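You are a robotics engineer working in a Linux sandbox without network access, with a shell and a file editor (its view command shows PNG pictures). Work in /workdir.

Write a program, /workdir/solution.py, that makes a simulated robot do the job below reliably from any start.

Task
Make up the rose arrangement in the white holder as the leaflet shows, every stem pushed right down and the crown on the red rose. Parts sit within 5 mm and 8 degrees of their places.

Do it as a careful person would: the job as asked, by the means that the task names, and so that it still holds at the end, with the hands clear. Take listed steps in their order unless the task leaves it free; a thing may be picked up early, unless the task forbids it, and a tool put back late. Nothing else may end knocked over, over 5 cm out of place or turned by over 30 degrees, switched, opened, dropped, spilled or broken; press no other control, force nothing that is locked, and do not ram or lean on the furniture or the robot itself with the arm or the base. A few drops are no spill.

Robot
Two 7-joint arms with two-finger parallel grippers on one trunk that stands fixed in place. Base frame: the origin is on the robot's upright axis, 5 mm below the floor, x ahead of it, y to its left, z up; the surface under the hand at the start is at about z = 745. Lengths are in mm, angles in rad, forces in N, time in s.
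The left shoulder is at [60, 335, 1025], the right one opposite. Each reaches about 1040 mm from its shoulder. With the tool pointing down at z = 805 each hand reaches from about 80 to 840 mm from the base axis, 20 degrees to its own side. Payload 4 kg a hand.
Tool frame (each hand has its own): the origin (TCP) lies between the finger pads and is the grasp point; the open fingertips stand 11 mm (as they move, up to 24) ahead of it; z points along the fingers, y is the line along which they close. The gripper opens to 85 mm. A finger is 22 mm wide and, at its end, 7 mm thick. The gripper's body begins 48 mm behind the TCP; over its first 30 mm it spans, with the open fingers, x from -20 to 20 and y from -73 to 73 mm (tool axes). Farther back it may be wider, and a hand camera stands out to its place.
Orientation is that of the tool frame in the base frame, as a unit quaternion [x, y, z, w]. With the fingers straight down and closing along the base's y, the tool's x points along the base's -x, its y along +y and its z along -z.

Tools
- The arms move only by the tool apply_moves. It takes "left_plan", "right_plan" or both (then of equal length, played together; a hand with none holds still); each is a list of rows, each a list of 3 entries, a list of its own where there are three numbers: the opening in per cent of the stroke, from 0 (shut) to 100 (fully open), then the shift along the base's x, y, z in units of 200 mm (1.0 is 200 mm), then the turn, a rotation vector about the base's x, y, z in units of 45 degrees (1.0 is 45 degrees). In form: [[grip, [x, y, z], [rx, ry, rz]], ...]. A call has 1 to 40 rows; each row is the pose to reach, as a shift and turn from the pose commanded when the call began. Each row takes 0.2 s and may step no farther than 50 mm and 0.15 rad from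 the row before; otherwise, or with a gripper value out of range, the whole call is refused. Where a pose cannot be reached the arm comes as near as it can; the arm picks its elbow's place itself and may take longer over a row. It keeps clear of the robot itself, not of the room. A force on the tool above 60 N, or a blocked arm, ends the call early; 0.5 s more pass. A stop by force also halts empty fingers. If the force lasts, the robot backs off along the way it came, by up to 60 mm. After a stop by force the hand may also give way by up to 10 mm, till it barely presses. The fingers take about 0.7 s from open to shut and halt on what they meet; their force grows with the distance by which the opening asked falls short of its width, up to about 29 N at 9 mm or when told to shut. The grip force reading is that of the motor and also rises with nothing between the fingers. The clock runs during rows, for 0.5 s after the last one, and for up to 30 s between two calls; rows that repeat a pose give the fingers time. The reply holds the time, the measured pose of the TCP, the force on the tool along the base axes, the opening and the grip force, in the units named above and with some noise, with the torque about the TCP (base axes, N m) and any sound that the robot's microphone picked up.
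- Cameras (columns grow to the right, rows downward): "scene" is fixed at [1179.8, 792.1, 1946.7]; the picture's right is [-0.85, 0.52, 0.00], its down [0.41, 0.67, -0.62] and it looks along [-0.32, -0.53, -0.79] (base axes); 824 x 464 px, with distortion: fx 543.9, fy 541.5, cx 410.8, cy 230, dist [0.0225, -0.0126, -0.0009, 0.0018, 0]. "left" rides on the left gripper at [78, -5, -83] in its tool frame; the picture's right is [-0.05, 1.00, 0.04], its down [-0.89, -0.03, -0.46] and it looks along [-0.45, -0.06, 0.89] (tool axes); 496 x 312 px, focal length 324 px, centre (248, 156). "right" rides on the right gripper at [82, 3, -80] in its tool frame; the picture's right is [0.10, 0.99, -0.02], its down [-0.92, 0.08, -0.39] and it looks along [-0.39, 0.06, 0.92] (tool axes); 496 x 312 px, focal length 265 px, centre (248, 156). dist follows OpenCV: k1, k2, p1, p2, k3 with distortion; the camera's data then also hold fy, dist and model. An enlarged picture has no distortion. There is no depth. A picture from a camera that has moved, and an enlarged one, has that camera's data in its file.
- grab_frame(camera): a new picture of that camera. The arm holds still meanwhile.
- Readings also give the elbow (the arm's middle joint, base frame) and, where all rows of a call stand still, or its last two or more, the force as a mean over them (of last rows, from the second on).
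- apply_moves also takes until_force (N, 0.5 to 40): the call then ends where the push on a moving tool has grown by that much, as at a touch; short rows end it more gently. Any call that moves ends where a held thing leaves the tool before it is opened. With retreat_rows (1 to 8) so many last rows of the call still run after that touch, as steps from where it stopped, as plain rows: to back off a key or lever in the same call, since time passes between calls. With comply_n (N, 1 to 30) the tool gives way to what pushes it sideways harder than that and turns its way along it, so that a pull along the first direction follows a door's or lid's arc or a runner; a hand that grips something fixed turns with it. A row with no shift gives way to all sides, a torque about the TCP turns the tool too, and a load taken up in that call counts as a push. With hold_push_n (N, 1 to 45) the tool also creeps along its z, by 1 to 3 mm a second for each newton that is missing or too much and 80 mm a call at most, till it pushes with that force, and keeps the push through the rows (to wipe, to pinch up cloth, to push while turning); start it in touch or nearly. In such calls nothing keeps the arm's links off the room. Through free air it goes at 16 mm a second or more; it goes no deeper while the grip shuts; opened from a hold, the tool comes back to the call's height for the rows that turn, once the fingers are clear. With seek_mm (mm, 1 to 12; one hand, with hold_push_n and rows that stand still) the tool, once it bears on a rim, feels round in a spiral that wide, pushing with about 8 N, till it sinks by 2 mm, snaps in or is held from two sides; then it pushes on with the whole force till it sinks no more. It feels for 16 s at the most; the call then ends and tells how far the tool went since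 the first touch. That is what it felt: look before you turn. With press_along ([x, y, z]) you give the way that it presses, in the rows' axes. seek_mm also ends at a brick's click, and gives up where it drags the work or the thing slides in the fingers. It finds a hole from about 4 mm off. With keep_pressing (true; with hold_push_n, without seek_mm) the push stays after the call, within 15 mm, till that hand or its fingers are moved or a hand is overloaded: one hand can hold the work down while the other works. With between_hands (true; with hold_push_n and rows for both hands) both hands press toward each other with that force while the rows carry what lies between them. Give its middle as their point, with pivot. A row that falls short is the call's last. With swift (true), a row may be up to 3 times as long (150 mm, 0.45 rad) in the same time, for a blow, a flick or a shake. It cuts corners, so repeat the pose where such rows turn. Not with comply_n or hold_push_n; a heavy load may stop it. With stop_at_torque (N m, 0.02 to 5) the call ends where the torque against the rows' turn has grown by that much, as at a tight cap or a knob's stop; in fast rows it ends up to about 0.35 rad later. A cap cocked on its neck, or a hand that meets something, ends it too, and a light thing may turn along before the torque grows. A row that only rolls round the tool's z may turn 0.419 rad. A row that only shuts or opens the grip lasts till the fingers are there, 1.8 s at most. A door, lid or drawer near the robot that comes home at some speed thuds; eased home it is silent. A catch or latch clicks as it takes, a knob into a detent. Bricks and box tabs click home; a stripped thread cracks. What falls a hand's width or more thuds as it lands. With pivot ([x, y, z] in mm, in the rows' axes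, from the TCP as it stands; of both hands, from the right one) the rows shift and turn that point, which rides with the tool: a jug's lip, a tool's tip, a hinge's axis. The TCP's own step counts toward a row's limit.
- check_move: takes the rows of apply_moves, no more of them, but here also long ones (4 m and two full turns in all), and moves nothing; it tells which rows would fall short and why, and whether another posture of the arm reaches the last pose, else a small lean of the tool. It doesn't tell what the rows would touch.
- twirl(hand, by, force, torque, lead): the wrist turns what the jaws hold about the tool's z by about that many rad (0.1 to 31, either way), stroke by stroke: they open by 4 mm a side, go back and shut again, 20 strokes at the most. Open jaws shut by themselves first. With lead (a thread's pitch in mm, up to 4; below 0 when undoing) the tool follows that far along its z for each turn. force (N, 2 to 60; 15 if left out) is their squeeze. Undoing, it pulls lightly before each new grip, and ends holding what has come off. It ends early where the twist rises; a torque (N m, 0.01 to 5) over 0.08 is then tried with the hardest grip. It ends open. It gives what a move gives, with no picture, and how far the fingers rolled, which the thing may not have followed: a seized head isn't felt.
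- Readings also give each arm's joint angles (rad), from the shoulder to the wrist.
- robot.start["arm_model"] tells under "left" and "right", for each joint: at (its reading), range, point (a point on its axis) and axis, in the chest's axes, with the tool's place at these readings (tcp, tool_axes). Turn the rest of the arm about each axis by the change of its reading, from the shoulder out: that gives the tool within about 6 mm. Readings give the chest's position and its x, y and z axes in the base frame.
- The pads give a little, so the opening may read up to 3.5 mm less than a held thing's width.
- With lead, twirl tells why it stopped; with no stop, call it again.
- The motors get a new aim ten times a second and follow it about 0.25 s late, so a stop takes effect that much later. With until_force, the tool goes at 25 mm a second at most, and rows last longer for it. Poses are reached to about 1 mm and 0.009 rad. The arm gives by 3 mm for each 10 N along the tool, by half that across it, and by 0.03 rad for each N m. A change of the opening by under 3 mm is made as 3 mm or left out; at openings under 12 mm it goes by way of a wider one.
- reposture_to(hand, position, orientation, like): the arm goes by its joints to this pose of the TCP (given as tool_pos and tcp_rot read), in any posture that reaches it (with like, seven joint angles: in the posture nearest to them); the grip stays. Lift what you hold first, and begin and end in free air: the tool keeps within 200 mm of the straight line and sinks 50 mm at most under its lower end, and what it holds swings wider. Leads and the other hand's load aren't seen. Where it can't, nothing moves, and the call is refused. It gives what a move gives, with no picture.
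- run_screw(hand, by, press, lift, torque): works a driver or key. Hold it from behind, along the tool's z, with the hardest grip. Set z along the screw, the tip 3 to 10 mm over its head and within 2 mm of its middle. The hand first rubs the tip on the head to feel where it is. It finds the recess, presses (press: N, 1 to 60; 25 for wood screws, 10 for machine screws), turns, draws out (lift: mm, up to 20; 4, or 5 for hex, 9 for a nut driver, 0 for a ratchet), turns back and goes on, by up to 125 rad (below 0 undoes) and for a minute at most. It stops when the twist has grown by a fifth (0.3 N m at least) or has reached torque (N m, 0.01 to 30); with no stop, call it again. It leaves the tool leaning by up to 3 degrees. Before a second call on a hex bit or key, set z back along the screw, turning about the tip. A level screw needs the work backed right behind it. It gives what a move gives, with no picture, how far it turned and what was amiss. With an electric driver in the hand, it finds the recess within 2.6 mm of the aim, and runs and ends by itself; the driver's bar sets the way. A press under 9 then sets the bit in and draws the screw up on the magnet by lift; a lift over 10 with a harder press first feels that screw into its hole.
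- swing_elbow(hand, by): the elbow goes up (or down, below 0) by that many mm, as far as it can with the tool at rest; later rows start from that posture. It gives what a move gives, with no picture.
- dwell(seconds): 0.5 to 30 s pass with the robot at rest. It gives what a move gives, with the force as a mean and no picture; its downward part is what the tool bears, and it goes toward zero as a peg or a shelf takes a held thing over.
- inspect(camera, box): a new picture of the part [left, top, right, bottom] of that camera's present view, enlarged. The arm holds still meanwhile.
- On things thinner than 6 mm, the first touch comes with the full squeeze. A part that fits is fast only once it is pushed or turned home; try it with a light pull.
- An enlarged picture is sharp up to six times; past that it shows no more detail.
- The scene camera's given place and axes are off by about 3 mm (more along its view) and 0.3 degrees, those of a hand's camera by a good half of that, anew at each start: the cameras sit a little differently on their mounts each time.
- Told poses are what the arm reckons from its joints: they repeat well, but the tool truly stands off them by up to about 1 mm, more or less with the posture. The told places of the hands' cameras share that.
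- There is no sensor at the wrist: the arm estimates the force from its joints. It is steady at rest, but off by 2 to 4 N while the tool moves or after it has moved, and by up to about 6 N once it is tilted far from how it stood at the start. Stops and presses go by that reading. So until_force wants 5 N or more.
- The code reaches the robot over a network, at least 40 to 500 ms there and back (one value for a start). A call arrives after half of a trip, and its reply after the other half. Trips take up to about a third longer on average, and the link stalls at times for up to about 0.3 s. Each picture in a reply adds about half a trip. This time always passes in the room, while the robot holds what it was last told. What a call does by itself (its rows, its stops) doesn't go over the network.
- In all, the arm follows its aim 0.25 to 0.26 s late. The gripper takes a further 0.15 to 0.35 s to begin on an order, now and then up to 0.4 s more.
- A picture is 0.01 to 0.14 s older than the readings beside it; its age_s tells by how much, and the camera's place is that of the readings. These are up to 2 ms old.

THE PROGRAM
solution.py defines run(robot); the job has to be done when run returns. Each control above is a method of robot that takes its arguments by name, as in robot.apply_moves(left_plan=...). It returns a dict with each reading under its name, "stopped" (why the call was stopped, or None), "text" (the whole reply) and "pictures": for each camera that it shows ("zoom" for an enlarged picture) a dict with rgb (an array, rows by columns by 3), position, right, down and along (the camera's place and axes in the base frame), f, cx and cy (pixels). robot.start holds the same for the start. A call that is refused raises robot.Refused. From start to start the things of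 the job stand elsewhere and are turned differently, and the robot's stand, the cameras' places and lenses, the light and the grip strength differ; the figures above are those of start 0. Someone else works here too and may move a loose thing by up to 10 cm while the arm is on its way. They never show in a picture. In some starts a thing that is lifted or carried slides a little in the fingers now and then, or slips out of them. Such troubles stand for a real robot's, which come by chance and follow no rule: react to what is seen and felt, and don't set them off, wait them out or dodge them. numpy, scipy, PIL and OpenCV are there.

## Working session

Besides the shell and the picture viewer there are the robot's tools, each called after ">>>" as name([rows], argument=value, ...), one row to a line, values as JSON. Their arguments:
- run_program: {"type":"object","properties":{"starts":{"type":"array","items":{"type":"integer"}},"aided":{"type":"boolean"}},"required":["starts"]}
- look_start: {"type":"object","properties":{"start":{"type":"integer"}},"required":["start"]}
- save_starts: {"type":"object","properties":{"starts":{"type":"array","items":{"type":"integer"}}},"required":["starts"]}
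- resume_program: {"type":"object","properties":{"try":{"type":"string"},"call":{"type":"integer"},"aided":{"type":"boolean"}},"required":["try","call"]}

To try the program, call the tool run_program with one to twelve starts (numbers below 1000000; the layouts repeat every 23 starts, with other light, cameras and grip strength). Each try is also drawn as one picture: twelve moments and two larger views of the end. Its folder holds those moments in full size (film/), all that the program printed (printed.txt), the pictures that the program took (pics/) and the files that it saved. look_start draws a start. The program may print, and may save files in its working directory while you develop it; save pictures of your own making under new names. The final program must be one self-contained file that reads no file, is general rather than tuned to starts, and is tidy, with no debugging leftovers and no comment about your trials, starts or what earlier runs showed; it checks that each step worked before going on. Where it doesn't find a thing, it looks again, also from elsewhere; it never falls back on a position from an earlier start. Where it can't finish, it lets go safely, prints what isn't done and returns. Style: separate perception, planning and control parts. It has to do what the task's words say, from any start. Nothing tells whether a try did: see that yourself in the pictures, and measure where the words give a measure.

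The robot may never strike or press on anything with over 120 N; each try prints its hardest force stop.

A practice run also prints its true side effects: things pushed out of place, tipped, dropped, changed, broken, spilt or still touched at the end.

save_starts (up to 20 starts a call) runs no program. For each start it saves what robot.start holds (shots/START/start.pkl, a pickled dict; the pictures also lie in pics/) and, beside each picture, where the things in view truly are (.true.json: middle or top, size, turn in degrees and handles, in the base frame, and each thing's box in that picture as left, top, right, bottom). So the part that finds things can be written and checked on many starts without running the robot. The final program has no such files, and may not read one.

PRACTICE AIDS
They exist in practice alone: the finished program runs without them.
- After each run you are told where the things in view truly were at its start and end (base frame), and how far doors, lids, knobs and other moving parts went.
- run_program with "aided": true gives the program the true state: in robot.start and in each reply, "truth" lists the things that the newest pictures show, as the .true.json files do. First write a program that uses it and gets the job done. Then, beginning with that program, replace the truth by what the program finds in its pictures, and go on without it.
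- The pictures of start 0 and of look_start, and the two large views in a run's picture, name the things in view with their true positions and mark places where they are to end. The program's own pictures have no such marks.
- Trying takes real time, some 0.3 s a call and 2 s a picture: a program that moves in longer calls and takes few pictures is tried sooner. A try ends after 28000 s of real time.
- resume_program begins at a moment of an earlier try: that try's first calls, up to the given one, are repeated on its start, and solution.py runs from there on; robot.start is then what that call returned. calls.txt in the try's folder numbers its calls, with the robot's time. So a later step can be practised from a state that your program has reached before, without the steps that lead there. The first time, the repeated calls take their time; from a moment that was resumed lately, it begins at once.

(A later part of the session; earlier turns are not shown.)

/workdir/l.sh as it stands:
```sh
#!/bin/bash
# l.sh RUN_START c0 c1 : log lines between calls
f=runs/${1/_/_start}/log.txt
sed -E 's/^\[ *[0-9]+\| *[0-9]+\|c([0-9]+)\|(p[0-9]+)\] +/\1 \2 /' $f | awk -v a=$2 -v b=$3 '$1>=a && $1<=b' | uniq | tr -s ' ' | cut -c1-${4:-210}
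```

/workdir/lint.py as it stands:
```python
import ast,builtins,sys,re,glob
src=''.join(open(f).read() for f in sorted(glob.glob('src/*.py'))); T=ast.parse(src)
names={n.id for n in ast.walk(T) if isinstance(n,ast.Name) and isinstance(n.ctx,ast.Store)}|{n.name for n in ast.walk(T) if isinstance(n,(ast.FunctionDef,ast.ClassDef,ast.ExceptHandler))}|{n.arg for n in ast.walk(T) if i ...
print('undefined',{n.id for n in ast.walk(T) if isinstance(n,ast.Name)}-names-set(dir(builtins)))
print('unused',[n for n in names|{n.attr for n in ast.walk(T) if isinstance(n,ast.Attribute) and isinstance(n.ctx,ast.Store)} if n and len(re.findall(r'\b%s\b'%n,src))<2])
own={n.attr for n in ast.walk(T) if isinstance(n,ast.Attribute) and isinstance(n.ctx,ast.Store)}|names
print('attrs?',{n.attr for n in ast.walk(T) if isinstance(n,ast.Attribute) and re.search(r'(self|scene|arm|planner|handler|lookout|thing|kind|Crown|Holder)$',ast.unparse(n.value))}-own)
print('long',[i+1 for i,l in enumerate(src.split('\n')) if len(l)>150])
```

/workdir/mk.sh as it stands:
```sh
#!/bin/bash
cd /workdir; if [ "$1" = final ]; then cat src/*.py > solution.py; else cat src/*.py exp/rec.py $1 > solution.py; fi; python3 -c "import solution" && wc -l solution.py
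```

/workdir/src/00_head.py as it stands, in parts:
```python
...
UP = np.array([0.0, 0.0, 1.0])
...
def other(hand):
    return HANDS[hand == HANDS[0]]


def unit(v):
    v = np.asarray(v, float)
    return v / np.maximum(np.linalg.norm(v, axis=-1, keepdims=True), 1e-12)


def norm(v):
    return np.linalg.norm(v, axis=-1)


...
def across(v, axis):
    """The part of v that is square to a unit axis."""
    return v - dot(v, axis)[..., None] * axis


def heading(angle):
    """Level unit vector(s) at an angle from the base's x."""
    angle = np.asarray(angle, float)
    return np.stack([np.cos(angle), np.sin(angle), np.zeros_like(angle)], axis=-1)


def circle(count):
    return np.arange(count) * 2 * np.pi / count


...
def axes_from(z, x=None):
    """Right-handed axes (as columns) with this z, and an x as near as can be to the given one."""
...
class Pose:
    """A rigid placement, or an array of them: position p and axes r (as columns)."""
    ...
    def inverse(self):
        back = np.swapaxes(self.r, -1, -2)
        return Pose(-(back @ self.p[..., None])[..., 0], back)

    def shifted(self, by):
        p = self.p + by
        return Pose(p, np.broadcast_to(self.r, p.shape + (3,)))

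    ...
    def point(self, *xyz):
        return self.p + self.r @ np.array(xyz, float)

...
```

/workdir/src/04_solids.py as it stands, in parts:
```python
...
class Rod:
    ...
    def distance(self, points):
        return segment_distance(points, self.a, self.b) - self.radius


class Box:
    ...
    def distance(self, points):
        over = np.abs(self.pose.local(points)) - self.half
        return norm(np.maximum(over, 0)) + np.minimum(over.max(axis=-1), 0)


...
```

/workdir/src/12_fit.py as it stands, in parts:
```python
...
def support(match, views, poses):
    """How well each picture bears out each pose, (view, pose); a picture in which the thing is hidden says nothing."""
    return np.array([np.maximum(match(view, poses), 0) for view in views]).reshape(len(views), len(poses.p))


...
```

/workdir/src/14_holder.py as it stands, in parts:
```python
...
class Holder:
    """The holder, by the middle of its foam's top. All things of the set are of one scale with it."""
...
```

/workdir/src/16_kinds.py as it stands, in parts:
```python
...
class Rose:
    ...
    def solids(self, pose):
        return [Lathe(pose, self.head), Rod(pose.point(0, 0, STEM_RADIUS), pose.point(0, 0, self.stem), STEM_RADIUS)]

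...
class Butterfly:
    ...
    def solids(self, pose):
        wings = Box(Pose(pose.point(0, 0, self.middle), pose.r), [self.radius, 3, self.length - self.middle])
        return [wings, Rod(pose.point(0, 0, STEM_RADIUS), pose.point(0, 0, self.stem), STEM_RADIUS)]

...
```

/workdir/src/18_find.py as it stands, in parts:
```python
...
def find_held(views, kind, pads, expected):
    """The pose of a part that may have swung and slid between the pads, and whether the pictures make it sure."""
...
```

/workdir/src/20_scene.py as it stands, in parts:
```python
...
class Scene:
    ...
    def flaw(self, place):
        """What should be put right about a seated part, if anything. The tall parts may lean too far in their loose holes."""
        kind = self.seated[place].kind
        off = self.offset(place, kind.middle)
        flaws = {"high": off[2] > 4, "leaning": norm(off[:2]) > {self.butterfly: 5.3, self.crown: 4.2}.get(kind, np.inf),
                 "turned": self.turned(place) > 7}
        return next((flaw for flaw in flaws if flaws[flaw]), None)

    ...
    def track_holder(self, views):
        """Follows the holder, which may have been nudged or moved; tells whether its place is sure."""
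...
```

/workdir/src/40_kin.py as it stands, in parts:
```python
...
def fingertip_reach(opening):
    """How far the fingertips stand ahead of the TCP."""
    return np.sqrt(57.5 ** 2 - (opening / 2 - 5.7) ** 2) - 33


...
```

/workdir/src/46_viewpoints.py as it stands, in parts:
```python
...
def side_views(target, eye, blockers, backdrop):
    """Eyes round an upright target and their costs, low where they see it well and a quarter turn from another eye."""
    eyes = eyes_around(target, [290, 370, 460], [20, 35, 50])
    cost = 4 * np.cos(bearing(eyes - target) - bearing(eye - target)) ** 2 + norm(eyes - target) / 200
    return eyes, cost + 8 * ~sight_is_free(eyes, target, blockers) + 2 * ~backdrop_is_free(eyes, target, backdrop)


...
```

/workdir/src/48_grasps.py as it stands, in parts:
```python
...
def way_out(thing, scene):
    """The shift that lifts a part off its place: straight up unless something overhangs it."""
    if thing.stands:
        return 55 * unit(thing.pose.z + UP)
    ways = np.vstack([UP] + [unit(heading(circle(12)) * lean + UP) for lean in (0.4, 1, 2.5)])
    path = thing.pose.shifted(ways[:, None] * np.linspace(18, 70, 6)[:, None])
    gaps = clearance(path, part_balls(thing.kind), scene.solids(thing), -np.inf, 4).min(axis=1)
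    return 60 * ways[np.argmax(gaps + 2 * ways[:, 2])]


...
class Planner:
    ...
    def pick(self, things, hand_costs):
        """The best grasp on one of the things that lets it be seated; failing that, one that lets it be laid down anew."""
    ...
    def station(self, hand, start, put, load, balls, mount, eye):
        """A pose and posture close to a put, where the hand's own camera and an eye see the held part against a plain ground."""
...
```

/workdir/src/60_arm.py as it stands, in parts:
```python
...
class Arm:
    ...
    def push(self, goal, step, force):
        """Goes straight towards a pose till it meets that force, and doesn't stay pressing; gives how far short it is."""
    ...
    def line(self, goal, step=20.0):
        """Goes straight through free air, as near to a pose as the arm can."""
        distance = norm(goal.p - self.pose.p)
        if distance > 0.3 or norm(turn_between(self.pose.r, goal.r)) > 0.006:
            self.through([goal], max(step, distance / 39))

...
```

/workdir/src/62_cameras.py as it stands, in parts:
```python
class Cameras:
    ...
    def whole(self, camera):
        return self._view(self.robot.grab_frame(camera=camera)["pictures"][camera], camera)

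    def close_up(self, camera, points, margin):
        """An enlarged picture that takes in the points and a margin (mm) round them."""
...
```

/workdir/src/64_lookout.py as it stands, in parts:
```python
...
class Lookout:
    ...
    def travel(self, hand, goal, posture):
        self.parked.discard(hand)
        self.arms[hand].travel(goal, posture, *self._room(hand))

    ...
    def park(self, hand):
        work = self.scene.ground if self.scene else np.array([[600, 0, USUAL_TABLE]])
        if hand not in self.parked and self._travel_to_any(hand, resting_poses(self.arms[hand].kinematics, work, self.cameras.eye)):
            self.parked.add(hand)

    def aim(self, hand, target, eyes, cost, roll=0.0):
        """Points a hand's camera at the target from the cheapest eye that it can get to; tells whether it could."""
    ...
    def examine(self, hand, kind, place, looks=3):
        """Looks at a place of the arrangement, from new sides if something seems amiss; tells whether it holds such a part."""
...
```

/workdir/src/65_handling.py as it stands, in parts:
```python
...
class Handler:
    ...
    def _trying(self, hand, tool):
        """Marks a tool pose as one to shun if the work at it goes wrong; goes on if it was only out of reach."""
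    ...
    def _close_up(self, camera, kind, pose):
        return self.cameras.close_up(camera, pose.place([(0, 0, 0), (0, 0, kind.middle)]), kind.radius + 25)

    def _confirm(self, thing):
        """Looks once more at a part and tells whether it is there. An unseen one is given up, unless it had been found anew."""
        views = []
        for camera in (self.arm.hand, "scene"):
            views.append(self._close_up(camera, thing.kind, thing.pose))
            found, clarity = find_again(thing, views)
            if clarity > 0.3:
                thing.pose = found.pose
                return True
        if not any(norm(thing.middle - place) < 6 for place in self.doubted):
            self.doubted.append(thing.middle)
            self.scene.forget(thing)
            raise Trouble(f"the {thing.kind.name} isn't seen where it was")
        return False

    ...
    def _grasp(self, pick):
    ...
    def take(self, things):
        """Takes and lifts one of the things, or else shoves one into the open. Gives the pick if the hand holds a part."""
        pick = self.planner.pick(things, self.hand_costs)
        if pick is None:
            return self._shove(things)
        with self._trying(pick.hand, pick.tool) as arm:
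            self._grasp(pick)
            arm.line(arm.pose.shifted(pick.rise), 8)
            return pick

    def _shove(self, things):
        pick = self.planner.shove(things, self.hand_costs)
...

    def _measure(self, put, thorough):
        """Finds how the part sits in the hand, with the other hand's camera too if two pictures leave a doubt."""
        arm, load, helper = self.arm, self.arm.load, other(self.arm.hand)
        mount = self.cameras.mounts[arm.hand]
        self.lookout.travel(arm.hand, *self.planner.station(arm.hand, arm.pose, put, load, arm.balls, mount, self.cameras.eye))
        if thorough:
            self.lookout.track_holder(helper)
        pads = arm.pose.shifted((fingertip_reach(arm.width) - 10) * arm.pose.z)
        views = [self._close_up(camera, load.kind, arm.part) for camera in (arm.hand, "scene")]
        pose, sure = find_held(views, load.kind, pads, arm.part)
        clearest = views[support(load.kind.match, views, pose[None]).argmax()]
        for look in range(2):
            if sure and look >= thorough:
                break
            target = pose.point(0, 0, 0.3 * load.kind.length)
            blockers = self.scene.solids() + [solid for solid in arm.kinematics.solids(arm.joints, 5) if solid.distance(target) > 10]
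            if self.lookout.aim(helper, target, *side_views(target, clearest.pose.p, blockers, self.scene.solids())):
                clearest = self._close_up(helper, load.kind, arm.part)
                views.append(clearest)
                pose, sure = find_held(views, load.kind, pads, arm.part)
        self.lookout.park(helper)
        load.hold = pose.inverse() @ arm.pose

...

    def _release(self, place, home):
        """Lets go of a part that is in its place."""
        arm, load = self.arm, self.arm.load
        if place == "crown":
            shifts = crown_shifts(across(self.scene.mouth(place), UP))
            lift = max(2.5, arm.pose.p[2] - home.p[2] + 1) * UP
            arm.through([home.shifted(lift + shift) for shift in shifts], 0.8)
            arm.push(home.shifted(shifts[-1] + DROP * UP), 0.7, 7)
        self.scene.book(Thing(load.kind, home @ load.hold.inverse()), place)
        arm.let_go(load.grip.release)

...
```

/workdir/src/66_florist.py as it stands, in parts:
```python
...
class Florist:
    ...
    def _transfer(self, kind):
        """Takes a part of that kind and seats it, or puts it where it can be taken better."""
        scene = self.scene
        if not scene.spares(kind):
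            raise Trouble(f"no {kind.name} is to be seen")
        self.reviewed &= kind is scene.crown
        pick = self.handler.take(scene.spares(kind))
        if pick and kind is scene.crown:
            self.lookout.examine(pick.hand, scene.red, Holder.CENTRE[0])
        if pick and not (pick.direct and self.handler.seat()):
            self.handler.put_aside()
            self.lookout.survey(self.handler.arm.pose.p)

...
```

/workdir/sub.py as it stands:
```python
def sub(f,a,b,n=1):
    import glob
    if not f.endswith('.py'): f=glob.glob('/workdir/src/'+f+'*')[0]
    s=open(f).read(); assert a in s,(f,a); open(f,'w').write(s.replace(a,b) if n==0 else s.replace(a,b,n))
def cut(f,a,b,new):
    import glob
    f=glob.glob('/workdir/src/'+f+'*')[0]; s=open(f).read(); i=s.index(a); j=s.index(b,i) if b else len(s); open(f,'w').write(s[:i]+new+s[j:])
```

```bash
cd /workdir && cat > e.py <<'EOF'
from sub import *
sub('20',"{self.butterfly: 5.3, self.crown: 4.2}","{self.butterfly: 6.2, self.crown: 4.2}")
sub('48',"        return 55 * unit(thing.pose.z + UP)","        return 55 * UP")
sub('65',"""            self._grasp(pick)
            arm.line(arm.pose.shifted(pick.rise), 8)
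""","""            self._grasp(pick)
            if pick.thing.stands:
                arm.line(Pose(arm.part.p, axes_from(UP, arm.part.x)) @ arm.load.hold, 2)
            arm.line(arm.pose.shifted(pick.rise), 8)
""")
cut('65',"    def _measure(self, put, thorough):","    def _release(",'''    def _held_views(self):
        return [self._close_up(camera, self.arm.load.kind, self.arm.part) for camera in (self.arm.hand, "scene")]

    def _find_held(self, views):
        arm = self.arm
        return find_held(views, arm.load.kind, arm.pose.shifted((fingertip_reach(arm.width) - 10) * arm.pose.z), arm.part)

    def _measure(self, put, thorough):
        """Finds how the part sits in the hand, with the other hand's camera too if two pictures leave a doubt."""
        arm, load, helper = self.arm, self.arm.load, other(self.arm.hand)
        mount = self.cameras.mounts[arm.hand]
        self.lookout.travel(arm.hand, *self.planner.station(arm.hand, arm.pose, put, load, arm.balls, mount, self.cameras.eye))
        if thorough:
            self.lookout.track_holder(helper)
        views = self._held_views()
        pose, sure = self._find_held(views)
        clearest = views[support(load.kind.match, views, pose[None]).argmax()]
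        for look in range(2):
            if sure and look >= thorough:
                break
            target = pose.point(0, 0, 0.3 * load.kind.length)
            blockers = self.scene.solids() + [solid for solid in arm.kinematics.solids(arm.joints, 5) if solid.distance(target) > 10]
            if self.lookout.aim(helper, target, *side_views(target, clearest.pose.p, blockers, self.scene.solids())):
                clearest = self._close_up(helper, load.kind, arm.part)
                views.append(clearest)
                pose, sure = self._find_held(views)
        self.lookout.park(helper)
        load.hold = pose.inverse() @ arm.pose

    def _slide(self):
        """Finds how far the held part has slid since it was measured."""
        arm = self.arm
        pose, sure = self._find_held(self._held_views())
        slide = sure * (pose.p - arm.part.p)
        arm.load.hold = arm.part.shifted(slide).inverse() @ arm.pose
        return slide

    def seat(self, in_block=False):
        """Puts the held part into a place of the arrangement, or into the block; tells whether it could."""
        def plan():
            return self.planner.seat(self.arm.hand, self.arm.joints, self.arm.load, in_block)

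        for attempt in range(4):
            put = plan()
            if put is None:
                break
            with self._trying(self.arm.hand, put.tool):
                if put.place == "crown":
                    self.lookout.examine(self.arm.hand, self.scene.red, Holder.CENTRE[0])
                self._measure(put, attempt > 0)
                put = plan()
                if put and self._insert(put, attempt > 0):
                    return True
        return False

    def _insert(self, put, holder_is_sure):
        """Lowers the part into its place and lets go; tells whether it went in."""
        arm, scene, place = self.arm, self.scene, put.place
        mouth, tool_in_seat = scene.mouth(place), scene.seat(place).inverse() @ put.tool.shifted(-put.short * UP)
        hover = put.tool.shifted(mouth + (18 - put.short) * UP)
        self.lookout.travel(arm.hand, hover, put.posture)
        misses, slack = [0 * UP], 0.65 * mouth[2]
        if isinstance(place, tuple):
            misses += list(2.3 * heading(circle(6)))
        elif not scene.track_holder([self.cameras.whole(arm.hand), self.cameras.close_up("scene", scene.holder.top, 150)]):
            misses *= holder_is_sure
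        home = scene.seat(place) @ tool_in_seat
        if norm(across(home.p + mouth - hover.p, UP)) > 6:
            return False
        if place == "crown":
            home, slack = home.shifted(-self._slide()), slack / 2
        for miss in misses:
            for height in (8, 6):
                arm.line(home.shifted(mouth + miss + height * UP), 5)
            arm.push(home.shifted(across(mouth, UP) + miss + (put.short or -2.5) * UP), 2, 7)
            if arm.pose.p[2] - home.p[2] < slack:
                self._release(place, home)
                return True
            arm.line(arm.pose.shifted(10 * UP), 5)
        return False

''')
sub('66',"""        if pick and kind is scene.crown:
            self.lookout.examine(pick.hand, scene.red, Holder.CENTRE[0])
""","")
EOF
python3 e.py && python3 lint.py | head; ./l.sh 020_65 690 722 170 | head -30; grep -B3 "lies a little" runs/019_start64/log.txt | cut -c1-200 | head -30
```

```text
undefined set()
unused ['__getitem__', '__matmul__']
attrs? set()
long []
703 p170 stock True 7 lea(979,177,984 t0|78/78) blo(592,-139,738 t0|91/82) cro(506,148,749 t0|71/69) but^(524,-71,865 t0|0/0)
703 p170 PICK left but^(524,-71,865 t0|0/0) cost 0.0 lean 9 w23 direct True
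710 p171 again but^(518,-73,865 t2|73/73) 0.73 moved [-5.4 -1.5 -0.1] ERR [-3.1 -0.7 0.8] tilt 2.6/1 yaw 4
710 p171 ! NoWay the butterfly lies a little otherwise
710 p171 PICK left but^(518,-73,865 t2|0/0) cost 0.0 lean 10 w23 direct True
714 p172 again but^(532,-69,865 t4|78/78) 0.78 moved [14.2 3.9 -0.2] ERR [5.2 1.6 0.7] tilt 4.4/1 yaw 5
714 p172 ! NoWay the butterfly lies a little otherwise
714 p172 PICK left but^(532,-69,865 t4|0/0) cost 1.0 lean 9 w23 direct True
717 p173 again but^(531,-68,865 t3|82/82) 0.82 moved [-1.8 0.6 0.1] ERR [4.2 1.9 0.7] tilt 3.7/1 yaw 7
721 p173 shut 5.1
722 p173 seat (7, 0.4)
[ 935|1095|c535|p127]   push left 5.1 F [-0.5 -1.6 -0.3] w 5.1
[ 938|1100|c537|p127] PICK right but^(609,-277,868 t0|0/0) cost 24.0 lean 10 w23 direct False
[ 941|1103|c540|p128]   again but^(606,-286,868 t4|77/77) 0.78 moved [-3.1 -8.8 -0.1] ERR [-3.2 -4.4 -2.2] tilt 4.3/2 yaw -4
[ 941|1103|c540|p128]   ! NoWay the butterfly lies a little otherwise
[ 941|1103|c540|p128] PICK right but^(606,-286,868 t4|0/0) cost 24.1 lean 10 w23 direct False
[ 948|1115|c544|p129]   again but^(616,-272,868 t3|77/77) 0.77 moved [10.  13.7  0.1] ERR [ 2.6  3.5 -2.1] tilt 3.9/2 yaw -3
[ 948|1115|c544|p129]   ! NoWay the butterfly lies a little otherwise
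--
[ 978|1145|c564|p132]   push left 4.4 F [ 0.8 -0.6  1.1] w 5.1
[ 981|1150|c566|p132] PICK right but^(609,-277,868 t0|0/0) cost 25.4 lean 10 w23 direct False
[ 988|1162|c570|p133]   again but^(615,-277,868 t2|86/86) 0.86 moved [ 5.7  0.2 -0.1] ERR [ 2.7  1.9 -2.3] tilt 2.7/3 yaw -5
[ 988|1162|c570|p133]   ! NoWay the butterfly lies a little otherwise
[ 988|1162|c570|p133] PICK right but^(615,-277,868 t2|0/0) cost 25.5 lean 9 w23 direct False
[ 995|1176|c575|p134]   again but^(608,-284,867 t3|66/66) 0.66 moved [-6.4 -7.  -0.1] ERR [-1.  -2.2 -2.4] tilt 3.2/3 yaw 1
[ 995|1176|c575|p134]   ! NoWay the butterfly lies a little otherwise
[ 995|1176|c575|p134] PICK right but^(608,-284,867 t3|0/0) cost 25.6 lean -29 w23 direct False
[1002|1188|c582|p135]   again but^(613,-280,867 t2|87/87) 0.87 moved [4.3 3.8 0.1] ERR [ 1.5 -0.  -2.4] tilt 2.2/3 yaw 1
[1002|1188|c582|p135]   ! NoWay the butterfly lies a little otherwise
--
[1049|1245|c611|p139]   push left 5.5 F [-0.3  2.3  2.5] w 5.1
[1052|1250|c613|p139] PICK right but^(609,-277,868 t0|0/0) cost 25.4 lean -20 w23 direct False
[1060|1262|c620|p140]   again but^(602,-283,867 t4|80/80) 0.81 moved [-7.2 -6.3 -0.4] ERR [ 2.1  3.1 -3.5] tilt 4.4/5 yaw -0
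[1060|1262|c620|p140]   ! NoWay the butterfly lies a little otherwise
[1060|1262|c620|p140] Setback: the butterfly lies a little otherwise.
--
[1151|1369|c668|p153]   push left 5.2 F [ 0.8 -1.4 -1.9] w 5.1
[1155|1373|c670|p153] PICK right but^(558,-329,868 t0|0/0) cost 24.0 lean 10 w23 direct False
[1157|1376|c673|p154]   again but^(558,-324,868 t2|75/75) 0.75 moved [ 0.2  5.6 -0. ] ERR [ 3.7  1.4 -2.2] tilt 2.7/2 yaw -6
[1157|1376|c673|p154]   ! NoWay the butterfly lies a little otherwise
--
```

```bash
cd /workdir && cat > e.py <<'EOF'
from sub import *
sub('65',"""            if clarity > 0.3:
                thing.pose = found.pose
""","""            if clarity > 0.3 and len(thing.views + views) > 1:
                thing.pose = found.pose
""")
EOF
python3 e.py && ./mk.sh
```

```text
2523 solution.py
```

>>> run_program(starts=[92,93,94,95,73,74,75,76,77,80], aided=true)

```text
start 92: the program ran to its end; ended at 1218 s after 679 calls; force stops 0; side effects: none; picture: runs/021_start92/film.png
truly, at the start (base frame, mm): flower holder middle [701.0, 56.0, 795.0], turned -56.0 degrees; pleated frill middle [858.0, 329.0, 778.0], turned -150.0 degrees; cream stem rose middle [396.0, -123.0, 767.0], turned 24.0 degrees; cream stem rose middle [417.0, -298.0, 767.0], turned -133.0 degrees; cream stem rose middle [661.0, -23.0, 783.0], turned -165.0 degrees; cream stem rose middle [581.0, -195.0, 795.0], turned 162.0 degrees; cream stem rose middle [651.0, -195.0, 795.0], turned -63.0 degrees; cream stem rose middle [619.0, -257.0, 795.0], turned -6.0 degrees; red stem rose middle [548.0, -259.0, 808.0], turned -111.0 degrees; butterfly pick middle [720.0, -193.0, 818.0], turned -118.0 degrees; butterfly pick middle [688.0, -253.0, 818.0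], turned -118.0 degrees; butterfly pick middle [656.0, -313.0, 818.0], turned -118.0 degrees; little crown middle [727.0, 223.0, 756.0], turned -138.0 degrees; stem block middle [599.0, -206.0, 764.0], turned -118.0 degrees
truly, at the end (base frame, mm): flower holder middle [700.0, 57.0, 795.0], turned -56.0 degrees; pleated frill middle [701.0, 56.0, 849.0], turned -169.0 degrees; cream stem rose middle [676.0, 10.0, 846.0], turned 80.0 degrees; cream stem rose middle [754.0, 59.0, 846.0], turned -131.0 degrees; cream stem rose middle [725.0, 103.0, 846.0], turned -112.0 degrees; cream stem rose middle [729.0, 11.0, 846.0], turned -124.0 degrees; cream stem rose middle [647.0, 53.0, 846.0], turned -1.0 degrees; cream stem rose middle [672.0, 100.0, 846.0], turned 85.0 degrees; red stem rose middle [701.0, 55.0, 859.0], turned -89.0 degrees; butterfly pick middle [756.0, 99.0, 869.0], turned -57.0 degrees; butterfly pick middle [639.0, 85.0, 869.0], turned -117.0 degrees; butterfly pick middle [704.0, -8.0, 869.0], turned -177.0 degrees; little crown middle [704.0, 51.0, 912.0], turned -103.0 degrees
Not done: a crown isn't seen to sit true.

start 93: the program ran to its end; ended at 1157 s after 584 calls; force stops 0; side effects: none; picture: runs/021_start93/film.png
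truly, at the start (base frame, mm): flower holder middle [530.0, 117.0, 791.0], turned -50.0 degrees; pleated frill middle [460.0, 409.0, 775.0], turned -118.0 degrees; cream stem rose middle [400.0, -77.0, 792.0], turned 99.0 degrees; cream stem rose middle [383.0, -166.0, 783.0], turned 128.0 degrees; cream stem rose middle [459.0, -32.0, 792.0], turned -148.0 degrees; cream stem rose middle [472.0, -105.0, 792.0], turned -95.0 degrees; cream stem rose middle [528.0, -54.0, 792.0], turned -63.0 degrees; cream stem rose middle [588.0, -248.0, 763.0], turned -101.0 degrees; red stem rose middle [458.0, -272.0, 763.0], turned -91.0 degrees; butterfly pick middle [583.0, -11.0, 816.0], turned -81.0 degrees; butterfly pick middle [594.0, -80.0, 816.0], turned -81.0 degrees; butterfly pick middle [605.0, -149.0, 816.0], turned -81.0 degrees; little crown middle [343.0, 134.0, 751.0], turned -75.0 degrees; stem block middle [494.0, -99.0, 760.0], turned -81.0 degrees
truly, at the end (base frame, mm): flower holder middle [530.0, 117.0, 791.0], turned -50.0 degrees; pleated frill middle [529.0, 117.0, 847.0], turned -137.0 degrees; cream stem rose middle [582.0, 127.0, 844.0], turned -20.0 degrees; cream stem rose middle [549.0, 167.0, 844.0], turned 153.0 degrees; cream stem rose middle [478.0, 107.0, 844.0], turned -96.0 degrees; cream stem rose middle [512.0, 67.0, 844.0], turned -54.0 degrees; cream stem rose middle [493.0, 158.0, 844.0], turned -92.0 degrees; cream stem rose middle [566.0, 74.0, 844.0], turned 72.0 degrees; red stem rose middle [529.0, 115.0, 857.0], turned -25.0 degrees; butterfly pick middle [581.0, 160.0, 868.0], turned -52.0 degrees; butterfly pick middle [463.0, 139.0, 868.0], turned -110.0 degrees; butterfly pick middle [542.0, 49.0, 868.0], turned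 11.0 degrees; little crown middle [529.0, 113.0, 912.0], turned -170.0 degrees
The arrangement is complete.

start 94: the program ran to its end; ended at 1058 s after 619 calls; force stops 0; side effects: none; picture: runs/021_start94/film.png
truly, at the start (base frame, mm): flower holder middle [652.0, 287.0, 794.0], turned 123.0 degrees; pleated frill middle [812.0, 531.0, 778.0], turned -151.0 degrees; cream stem rose middle [464.0, 159.0, 767.0], turned 112.0 degrees; cream stem rose middle [329.0, 38.0, 767.0], turned 88.0 degrees; cream stem rose middle [564.0, 1.0, 794.0], turned -170.0 degrees; cream stem rose middle [537.0, -59.0, 794.0], turned 173.0 degrees; cream stem rose middle [604.0, -54.0, 794.0], turned -85.0 degrees; cream stem rose middle [578.0, -118.0, 794.0], turned -12.0 degrees; red stem rose middle [509.0, -124.0, 806.0], turned -106.0 degrees; butterfly pick middle [670.0, -42.0, 817.0], turned -114.0 degrees; butterfly pick middle [642.0, -103.0, 817.0], turned -114.0 degrees; butterfly pick middle [615.0, -164.0, 817.0], turned -114.0 degrees; little crown middle [514.0, 356.0, 755.0], turned -62.0 degrees
truly, at the end (base frame, mm): flower holder middle [652.0, 287.0, 794.0], turned 123.0 degrees; pleated frill middle [652.0, 288.0, 847.0], turned 170.0 degrees; cream stem rose middle [677.0, 334.0, 844.0], turned 100.0 degrees; cream stem rose middle [623.0, 330.0, 844.0], turned 124.0 degrees; cream stem rose middle [680.0, 242.0, 844.0], turned -83.0 degrees; cream stem rose middle [704.0, 290.0, 844.0], turned -130.0 degrees; cream stem rose middle [627.0, 240.0, 844.0], turned -28.0 degrees; cream stem rose middle [599.0, 286.0, 844.0], turned 74.0 degrees; red stem rose middle [653.0, 289.0, 856.0], turned -80.0 degrees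; butterfly pick middle [594.0, 250.0, 867.0], turned -57.0 degrees; butterfly pick middle [649.0, 352.0, 867.0], turned -178.0 degrees; butterfly pick middle [710.0, 256.0, 867.0], turned -115.0 degrees; little crown middle [656.0, 293.0, 909.0], turned -103.0 degrees
Not done: a crown isn't seen to sit true.

start 95: the program ran to its end; ended at 874 s after 534 calls; force stops 0; side effects: none; picture: runs/021_start95/film.png
truly, at the start (base frame, mm): flower holder middle [553.0, 387.0, 788.0], turned 3.0 degrees; pleated frill middle [611.0, 650.0, 770.0], turned 99.0 degrees; cream stem rose middle [394.0, 192.0, 788.0], turned 94.0 degrees; cream stem rose middle [384.0, 115.0, 788.0], turned 153.0 degrees; cream stem rose middle [463.0, 217.0, 788.0], turned 177.0 degrees; cream stem rose middle [456.0, 147.0, 788.0], turned -98.0 degrees; cream stem rose middle [522.0, 172.0, 788.0], turned -74.0 degrees; cream stem rose middle [761.0, 135.0, 759.0], turned -168.0 degrees; red stem rose middle [474.0, -10.0, 759.0], turned -58.0 degrees; butterfly pick middle [590.0, 203.0, 812.0], turned -97.0 degrees; butterfly pick middle [581.0, 132.0, 812.0], turned -97.0 degrees; butterfly pick middle [572.0, 63.0, 812.0], turned -97.0 degrees; little crown middle [374.0, 365.0, 747.0], turned -136.0 degrees
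truly, at the end (base frame, mm): flower holder middle [552.0, 384.0, 788.0], turned 2.0 degrees; pleated frill middle [550.0, 384.0, 844.0], turned 100.0 degrees; cream stem rose middle [497.0, 383.0, 841.0], turned 114.0 degrees; cream stem rose middle [581.0, 339.0, 841.0], turned -179.0 degrees; cream stem rose middle [608.0, 387.0, 841.0], turned -174.0 degrees; cream stem rose middle [524.0, 431.0, 841.0], turned -93.0 degrees; cream stem rose middle [527.0, 336.0, 841.0], turned 25.0 degrees; cream stem rose middle [578.0, 433.0, 841.0], turned -164.0 degrees; red stem rose middle [550.0, 386.0, 854.0], turned 69.0 degrees; butterfly pick middle [496.0, 344.0, 865.0], turned -57.0 degrees; butterfly pick middle [550.0, 453.0, 865.0], turned -178.0 degrees; butterfly pick middle [611.0, 352.0, 865.0], turned -120.0 degrees; little crown middle [549.0, 386.0, 910.0], turned 47.0 degrees
The arrangement is complete.

start 73: the program ran to its end; ended at 965 s after 574 calls; force stops 0; side effects: none; picture: runs/021_start73/film.png
truly, at the start (base frame, mm): flower holder middle [418.0, 486.0, 786.0], turned 127.0 degrees; pleated frill middle [466.0, 734.0, 769.0], turned 101.0 degrees; cream stem rose middle [250.0, 394.0, 759.0], turned -5.0 degrees; cream stem rose middle [238.0, 137.0, 759.0], turned -50.0 degrees; cream stem rose middle [396.0, 295.0, 759.0], turned -100.0 degrees; cream stem rose middle [384.0, 154.0, 786.0], turned -148.0 degrees; cream stem rose middle [451.0, 183.0, 786.0], turned -42.0 degrees; cream stem rose middle [439.0, 115.0, 786.0], turned 32.0 degrees; red stem rose middle [378.0, 84.0, 798.0], turned -89.0 degrees; butterfly pick middle [506.0, 209.0, 808.0], turned -97.0 degrees; butterfly pick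 middle [498.0, 142.0, 808.0], turned -97.0 degrees; butterfly pick middle [491.0, 75.0, 808.0], turned -97.0 degrees; little crown middle [274.0, 645.0, 747.0], turned -133.0 degrees; stem block middle [406.0, 153.0, 755.0], turned -97.0 degrees; rose arrangement leaflet middle [751.0, 542.0, 876.0], turned -95.0 degrees
truly, at the end (base frame, mm): flower holder middle [418.0, 486.0, 786.0], turned 127.0 degrees; pleated frill middle [418.0, 486.0, 839.0], turned 110.0 degrees; cream stem rose middle [469.0, 494.0, 837.0], turned 171.0 degrees; cream stem rose middle [386.0, 527.0, 837.0], turned -164.0 degrees; cream stem rose middle [449.0, 443.0, 837.0], turned 142.0 degrees; cream stem rose middle [438.0, 533.0, 837.0], turned -95.0 degrees; cream stem rose middle [397.0, 440.0, 837.0], turned 12.0 degrees; cream stem rose middle [367.0, 479.0, 837.0], turned 132.0 degrees; red stem rose middle [416.0, 486.0, 849.0], turned 156.0 degrees; butterfly pick middle [476.0, 462.0, 859.0], turned -112.0 degrees; butterfly pick middle [410.0, 550.0, 859.0], turned 7.0 degrees; butterfly pick middle [368.0, 442.0, 860.0], turned -54.0 degrees; little crown middle [415.0, 485.0, 902.0], turned -36.0 degrees
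The arrangement is complete.

start 74: the program ran to its end; ended at 961 s after 545 calls; force stops 0; side effects: none; picture: runs/021_start74/film.png
truly, at the start (base frame, mm): flower holder middle [526.0, 107.0, 794.0], turned -93.0 degrees; pleated frill middle [446.0, 352.0, 778.0], turned 8.0 degrees; cream stem rose middle [343.0, 54.0, 767.0], turned -98.0 degrees; cream stem rose middle [423.0, -167.0, 767.0], turned -14.0 degrees; cream stem rose middle [559.0, -73.0, 795.0], turned -133.0 degrees; cream stem rose middle [549.0, -143.0, 795.0], turned -135.0 degrees; cream stem rose middle [614.0, -115.0, 795.0], turned -165.0 degrees; cream stem rose middle [609.0, -185.0, 795.0], turned 21.0 degrees; red stem rose middle [541.0, -211.0, 807.0], turned -57.0 degrees; butterfly pick middle [675.0, -96.0, 817.0], turned -96.0 degrees; butterfly pick middle [662.0, -156.0, 817.0], turned -96.0 degrees; butterfly pick middle [661.0, -228.0, 817.0], turned -96.0 degrees; little crown middle [364.0, 193.0, 756.0], turned 33.0 degrees; stem block middle [573.0, -147.0, 764.0], turned -96.0 degrees
truly, at the end (base frame, mm): flower holder middle [524.0, 107.0, 794.0], turned -93.0 degrees; pleated frill middle [525.0, 108.0, 847.0], turned 59.0 degrees; cream stem rose middle [568.0, 80.0, 845.0], turned -80.0 degrees; cream stem rose middle [480.0, 136.0, 845.0], turned 138.0 degrees; cream stem rose middle [526.0, 159.0, 845.0], turned -110.0 degrees; cream stem rose middle [523.0, 56.0, 845.0], turned -131.0 degrees; cream stem rose middle [478.0, 84.0, 845.0], turned -132.0 degrees; cream stem rose middle [570.0, 129.0, 845.0], turned 35.0 degrees; red stem rose middle [523.0, 107.0, 857.0], turned 135.0 degrees; butterfly pick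 middle [588.0, 99.0, 867.0], turned -92.0 degrees; butterfly pick middle [495.0, 164.0, 867.0], turned 26.0 degrees; butterfly pick middle [491.0, 53.0, 867.0], turned -32.0 degrees; little crown middle [522.0, 107.0, 909.0], turned 43.0 degrees
The arrangement is complete.

start 75: the program ran to its end; ended at 1032 s after 588 calls; force stops 0; side effects: none; picture: runs/021_start75/film.png
truly, at the start (base frame, mm): flower holder middle [688.0, 222.0, 795.0], turned -63.0 degrees; pleated frill middle [818.0, 506.0, 779.0], turned -34.0 degrees; cream stem rose middle [369.0, 100.0, 768.0], turned -26.0 degrees; cream stem rose middle [319.0, -18.0, 768.0], turned -163.0 degrees; cream stem rose middle [576.0, 102.0, 796.0], turned 159.0 degrees; cream stem rose middle [533.0, 45.0, 796.0], turned -165.0 degrees; cream stem rose middle [603.0, 34.0, 796.0], turned -66.0 degrees; cream stem rose middle [561.0, -22.0, 796.0], turned -70.0 degrees; red stem rose middle [477.0, -115.0, 768.0], turned -108.0 degrees; butterfly pick middle [667.0, 30.0, 818.0], turned -126.0 degrees; butterfly pick middle [634.0, -23.0, 819.0], turned -126.0 degrees; butterfly pick middle [593.0, -78.0, 819.0], turned -126.0 degrees; little crown middle [536.0, 317.0, 756.0], turned 76.0 degrees; stem block middle [552.0, 30.0, 765.0], turned -126.0 degrees
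truly, at the end (base frame, mm): flower holder middle [688.0, 222.0, 795.0], turned -63.0 degrees; pleated frill middle [687.0, 224.0, 849.0], turned -56.0 degrees; cream stem rose middle [664.0, 270.0, 847.0], turned 166.0 degrees; cream stem rose middle [711.0, 176.0, 847.0], turned 110.0 degrees; cream stem rose middle [739.0, 221.0, 847.0], turned 133.0 degrees; cream stem rose middle [635.0, 224.0, 847.0], turned -153.0 degrees; cream stem rose middle [718.0, 266.0, 847.0], turned -111.0 degrees; cream stem rose middle [658.0, 178.0, 847.0], turned -97.0 degrees; red stem rose middle [688.0, 220.0, 859.0], turned 26.0 degrees; butterfly pick middle [636.0, 258.0, 869.0], turned -124.0 degrees; butterfly pick middle [684.0, 158.0, 869.0], turned 176.0 degrees; butterfly pick middle [741.0, 250.0, 869.0], turned -63.0 degrees; little crown middle [688.0, 214.0, 912.0], turned -81.0 degrees
Not done: a crown isn't seen to sit true.

start 76: the program ran to its end; ended at 1156 s after 648 calls; force stops 0; side effects: none; picture: runs/021_start76/film.png
truly, at the start (base frame, mm): flower holder middle [684.0, 145.0, 789.0], turned -18.0 degrees; pleated frill middle [862.0, 364.0, 771.0], turned -144.0 degrees; cream stem rose middle [577.0, 47.0, 759.0], turned -101.0 degrees; cream stem rose middle [348.0, -49.0, 760.0], turned 25.0 degrees; cream stem rose middle [729.0, -25.0, 783.0], turned 165.0 degrees; cream stem rose middle [530.0, -94.0, 789.0], turned -153.0 degrees; cream stem rose middle [605.0, -111.0, 789.0], turned -78.0 degrees; cream stem rose middle [555.0, -164.0, 789.0], turned -29.0 degrees; red stem rose middle [447.0, -156.0, 776.0], turned -99.0 degrees; butterfly pick middle [669.0, -131.0, 813.0], turned -133.0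 degrees; butterfly pick middle [621.0, -183.0, 813.0], turned -133.0 degrees; butterfly pick middle [572.0, -235.0, 813.0], turned -133.0 degrees; little crown middle [577.0, 300.0, 748.0], turned -33.0 degrees; stem block middle [548.0, -109.0, 757.0], turned -133.0 degrees
truly, at the end (base frame, mm): flower holder middle [684.0, 144.0, 789.0], turned -18.0 degrees; pleated frill middle [685.0, 146.0, 845.0], turned -154.0 degrees; cream stem rose middle [737.0, 128.0, 842.0], turned 38.0 degrees; cream stem rose middle [673.0, 197.0, 842.0], turned 163.0 degrees; cream stem rose middle [724.0, 182.0, 842.0], turned 168.0 degrees; cream stem rose middle [696.0, 91.0, 842.0], turned -120.0 degrees; cream stem rose middle [642.0, 107.0, 842.0], turned -34.0 degrees; cream stem rose middle [633.0, 161.0, 842.0], turned 75.0 degrees; red stem rose middle [682.0, 143.0, 855.0], turned 176.0 degrees; butterfly pick middle [724.0, 89.0, 866.0], turned -138.0 degrees; butterfly pick middle [705.0, 208.0, 866.0], turned 159.0 degrees; butterfly pick middle [622.0, 127.0, 866.0], turned -79.0 degrees; little crown middle [681.0, 143.0, 911.0], turned 26.0 degrees
The arrangement is complete.

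start 77: the program ran to its end; ended at 1131 s after 581 calls; force stops 0; side effects: none; picture: runs/021_start77/film.png
truly, at the start (base frame, mm): flower holder middle [558.0, 434.0, 794.0], turned 11.0 degrees; pleated frill middle [650.0, 688.0, 777.0], turned 5.0 degrees; cream stem rose middle [327.0, 267.0, 765.0], turned -142.0 degrees; cream stem rose middle [290.0, 137.0, 765.0], turned 131.0 degrees; cream stem rose middle [538.0, 340.0, 781.0], turned 115.0 degrees; cream stem rose middle [424.0, 149.0, 794.0], turned 155.0 degrees; cream stem rose middle [552.0, 166.0, 795.0], turned -26.0 degrees; cream stem rose middle [563.0, 96.0, 794.0], turned 43.0 degrees; red stem rose middle [503.0, 44.0, 807.0], turned -84.0 degrees; butterfly pick middle [608.0, 204.0, 819.0], turned -81.0 degrees; butterfly pick middle [610.0, 138.0, 818.0], turned -81.0 degrees; butterfly pick middle [630.0, 62.0, 819.0], turned -81.0 degrees; little crown middle [340.0, 552.0, 753.0], turned -135.0 degrees; stem block middle [516.0, 124.0, 762.0], turned -81.0 degrees
truly, at the end (base frame, mm): flower holder middle [558.0, 434.0, 794.0], turned 11.0 degrees; pleated frill middle [557.0, 433.0, 851.0], turned 26.0 degrees; cream stem rose middle [503.0, 425.0, 848.0], turned -4.0 degrees; cream stem rose middle [575.0, 486.0, 848.0], turned 173.0 degrees; cream stem rose middle [523.0, 477.0, 848.0], turned -32.0 degrees; cream stem rose middle [593.0, 391.0, 848.0], turned -162.0 degrees; cream stem rose middle [538.0, 381.0, 848.0], turned -6.0 degrees; cream stem rose middle [614.0, 445.0, 848.0], turned 85.0 degrees; red stem rose middle [559.0, 434.0, 861.0], turned -12.0 degrees; butterfly pick middle [622.0, 412.0, 872.0], turned -111.0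 degrees; butterfly pick middle [545.0, 505.0, 872.0], turned -169.0 degrees; butterfly pick middle [506.0, 390.0, 872.0], turned -50.0 degrees; little crown middle [560.0, 434.0, 918.0], turned -93.0 degrees
The arrangement is complete.

start 80: the program ran to its end; ended at 1199 s after 666 calls; force stops 0; side effects: none; picture: runs/021_start80/film.png
truly, at the start (base frame, mm): flower holder middle [676.0, -108.0, 800.0], turned -42.0 degrees; pleated frill middle [903.0, 125.0, 783.0], turned 55.0 degrees; cream stem rose middle [400.0, -132.0, 772.0], turned 134.0 degrees; cream stem rose middle [296.0, -232.0, 772.0], turned 56.0 degrees; cream stem rose middle [571.0, -216.0, 800.0], turned 131.0 degrees; cream stem rose middle [515.0, -261.0, 800.0], turned -174.0 degrees; cream stem rose middle [583.0, -286.0, 800.0], turned -67.0 degrees; cream stem rose middle [383.0, -363.0, 772.0], turned 60.0 degrees; red stem rose middle [459.0, -304.0, 813.0], turned -135.0 degrees; butterfly pick middle [648.0, -314.0, 824.0], turned -143.0 degrees; butterfly pick middle [589.0, -350.0, 824.0], turned -143.0 degrees; butterfly pick middle [535.0, -391.0, 824.0], turned -143.0 degrees; little crown middle [726.0, 159.0, 760.0], turned -22.0 degrees; stem block middle [530.0, -277.0, 769.0], turned -143.0 degrees
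truly, at the end (base frame, mm): flower holder middle [677.0, -109.0, 800.0], turned -41.0 degrees; pleated frill middle [677.0, -111.0, 855.0], turned 23.0 degrees; cream stem rose middle [666.0, -162.0, 852.0], turned 92.0 degrees; cream stem rose middle [626.0, -125.0, 852.0], turned 44.0 degrees; cream stem rose middle [637.0, -74.0, 852.0], turned 138.0 degrees; cream stem rose middle [688.0, -56.0, 852.0], turned -62.0 degrees; cream stem rose middle [728.0, -93.0, 852.0], turned -6.0 degrees; cream stem rose middle [717.0, -143.0, 852.0], turned 116.0 degrees; red stem rose middle [676.0, -108.0, 864.0], turned -70.0 degrees; butterfly pick middle [615.0, -100.0, 875.0], turned -100.0 degrees; butterfly pick middle [697.0, -171.0, 875.0], turned -161.0 degrees; butterfly pick middle [721.0, -59.0, 875.0], turned 139.0 degrees; little crown middle [674.0, -107.0, 919.0], turned -72.0 degrees
The arrangement is complete.
```

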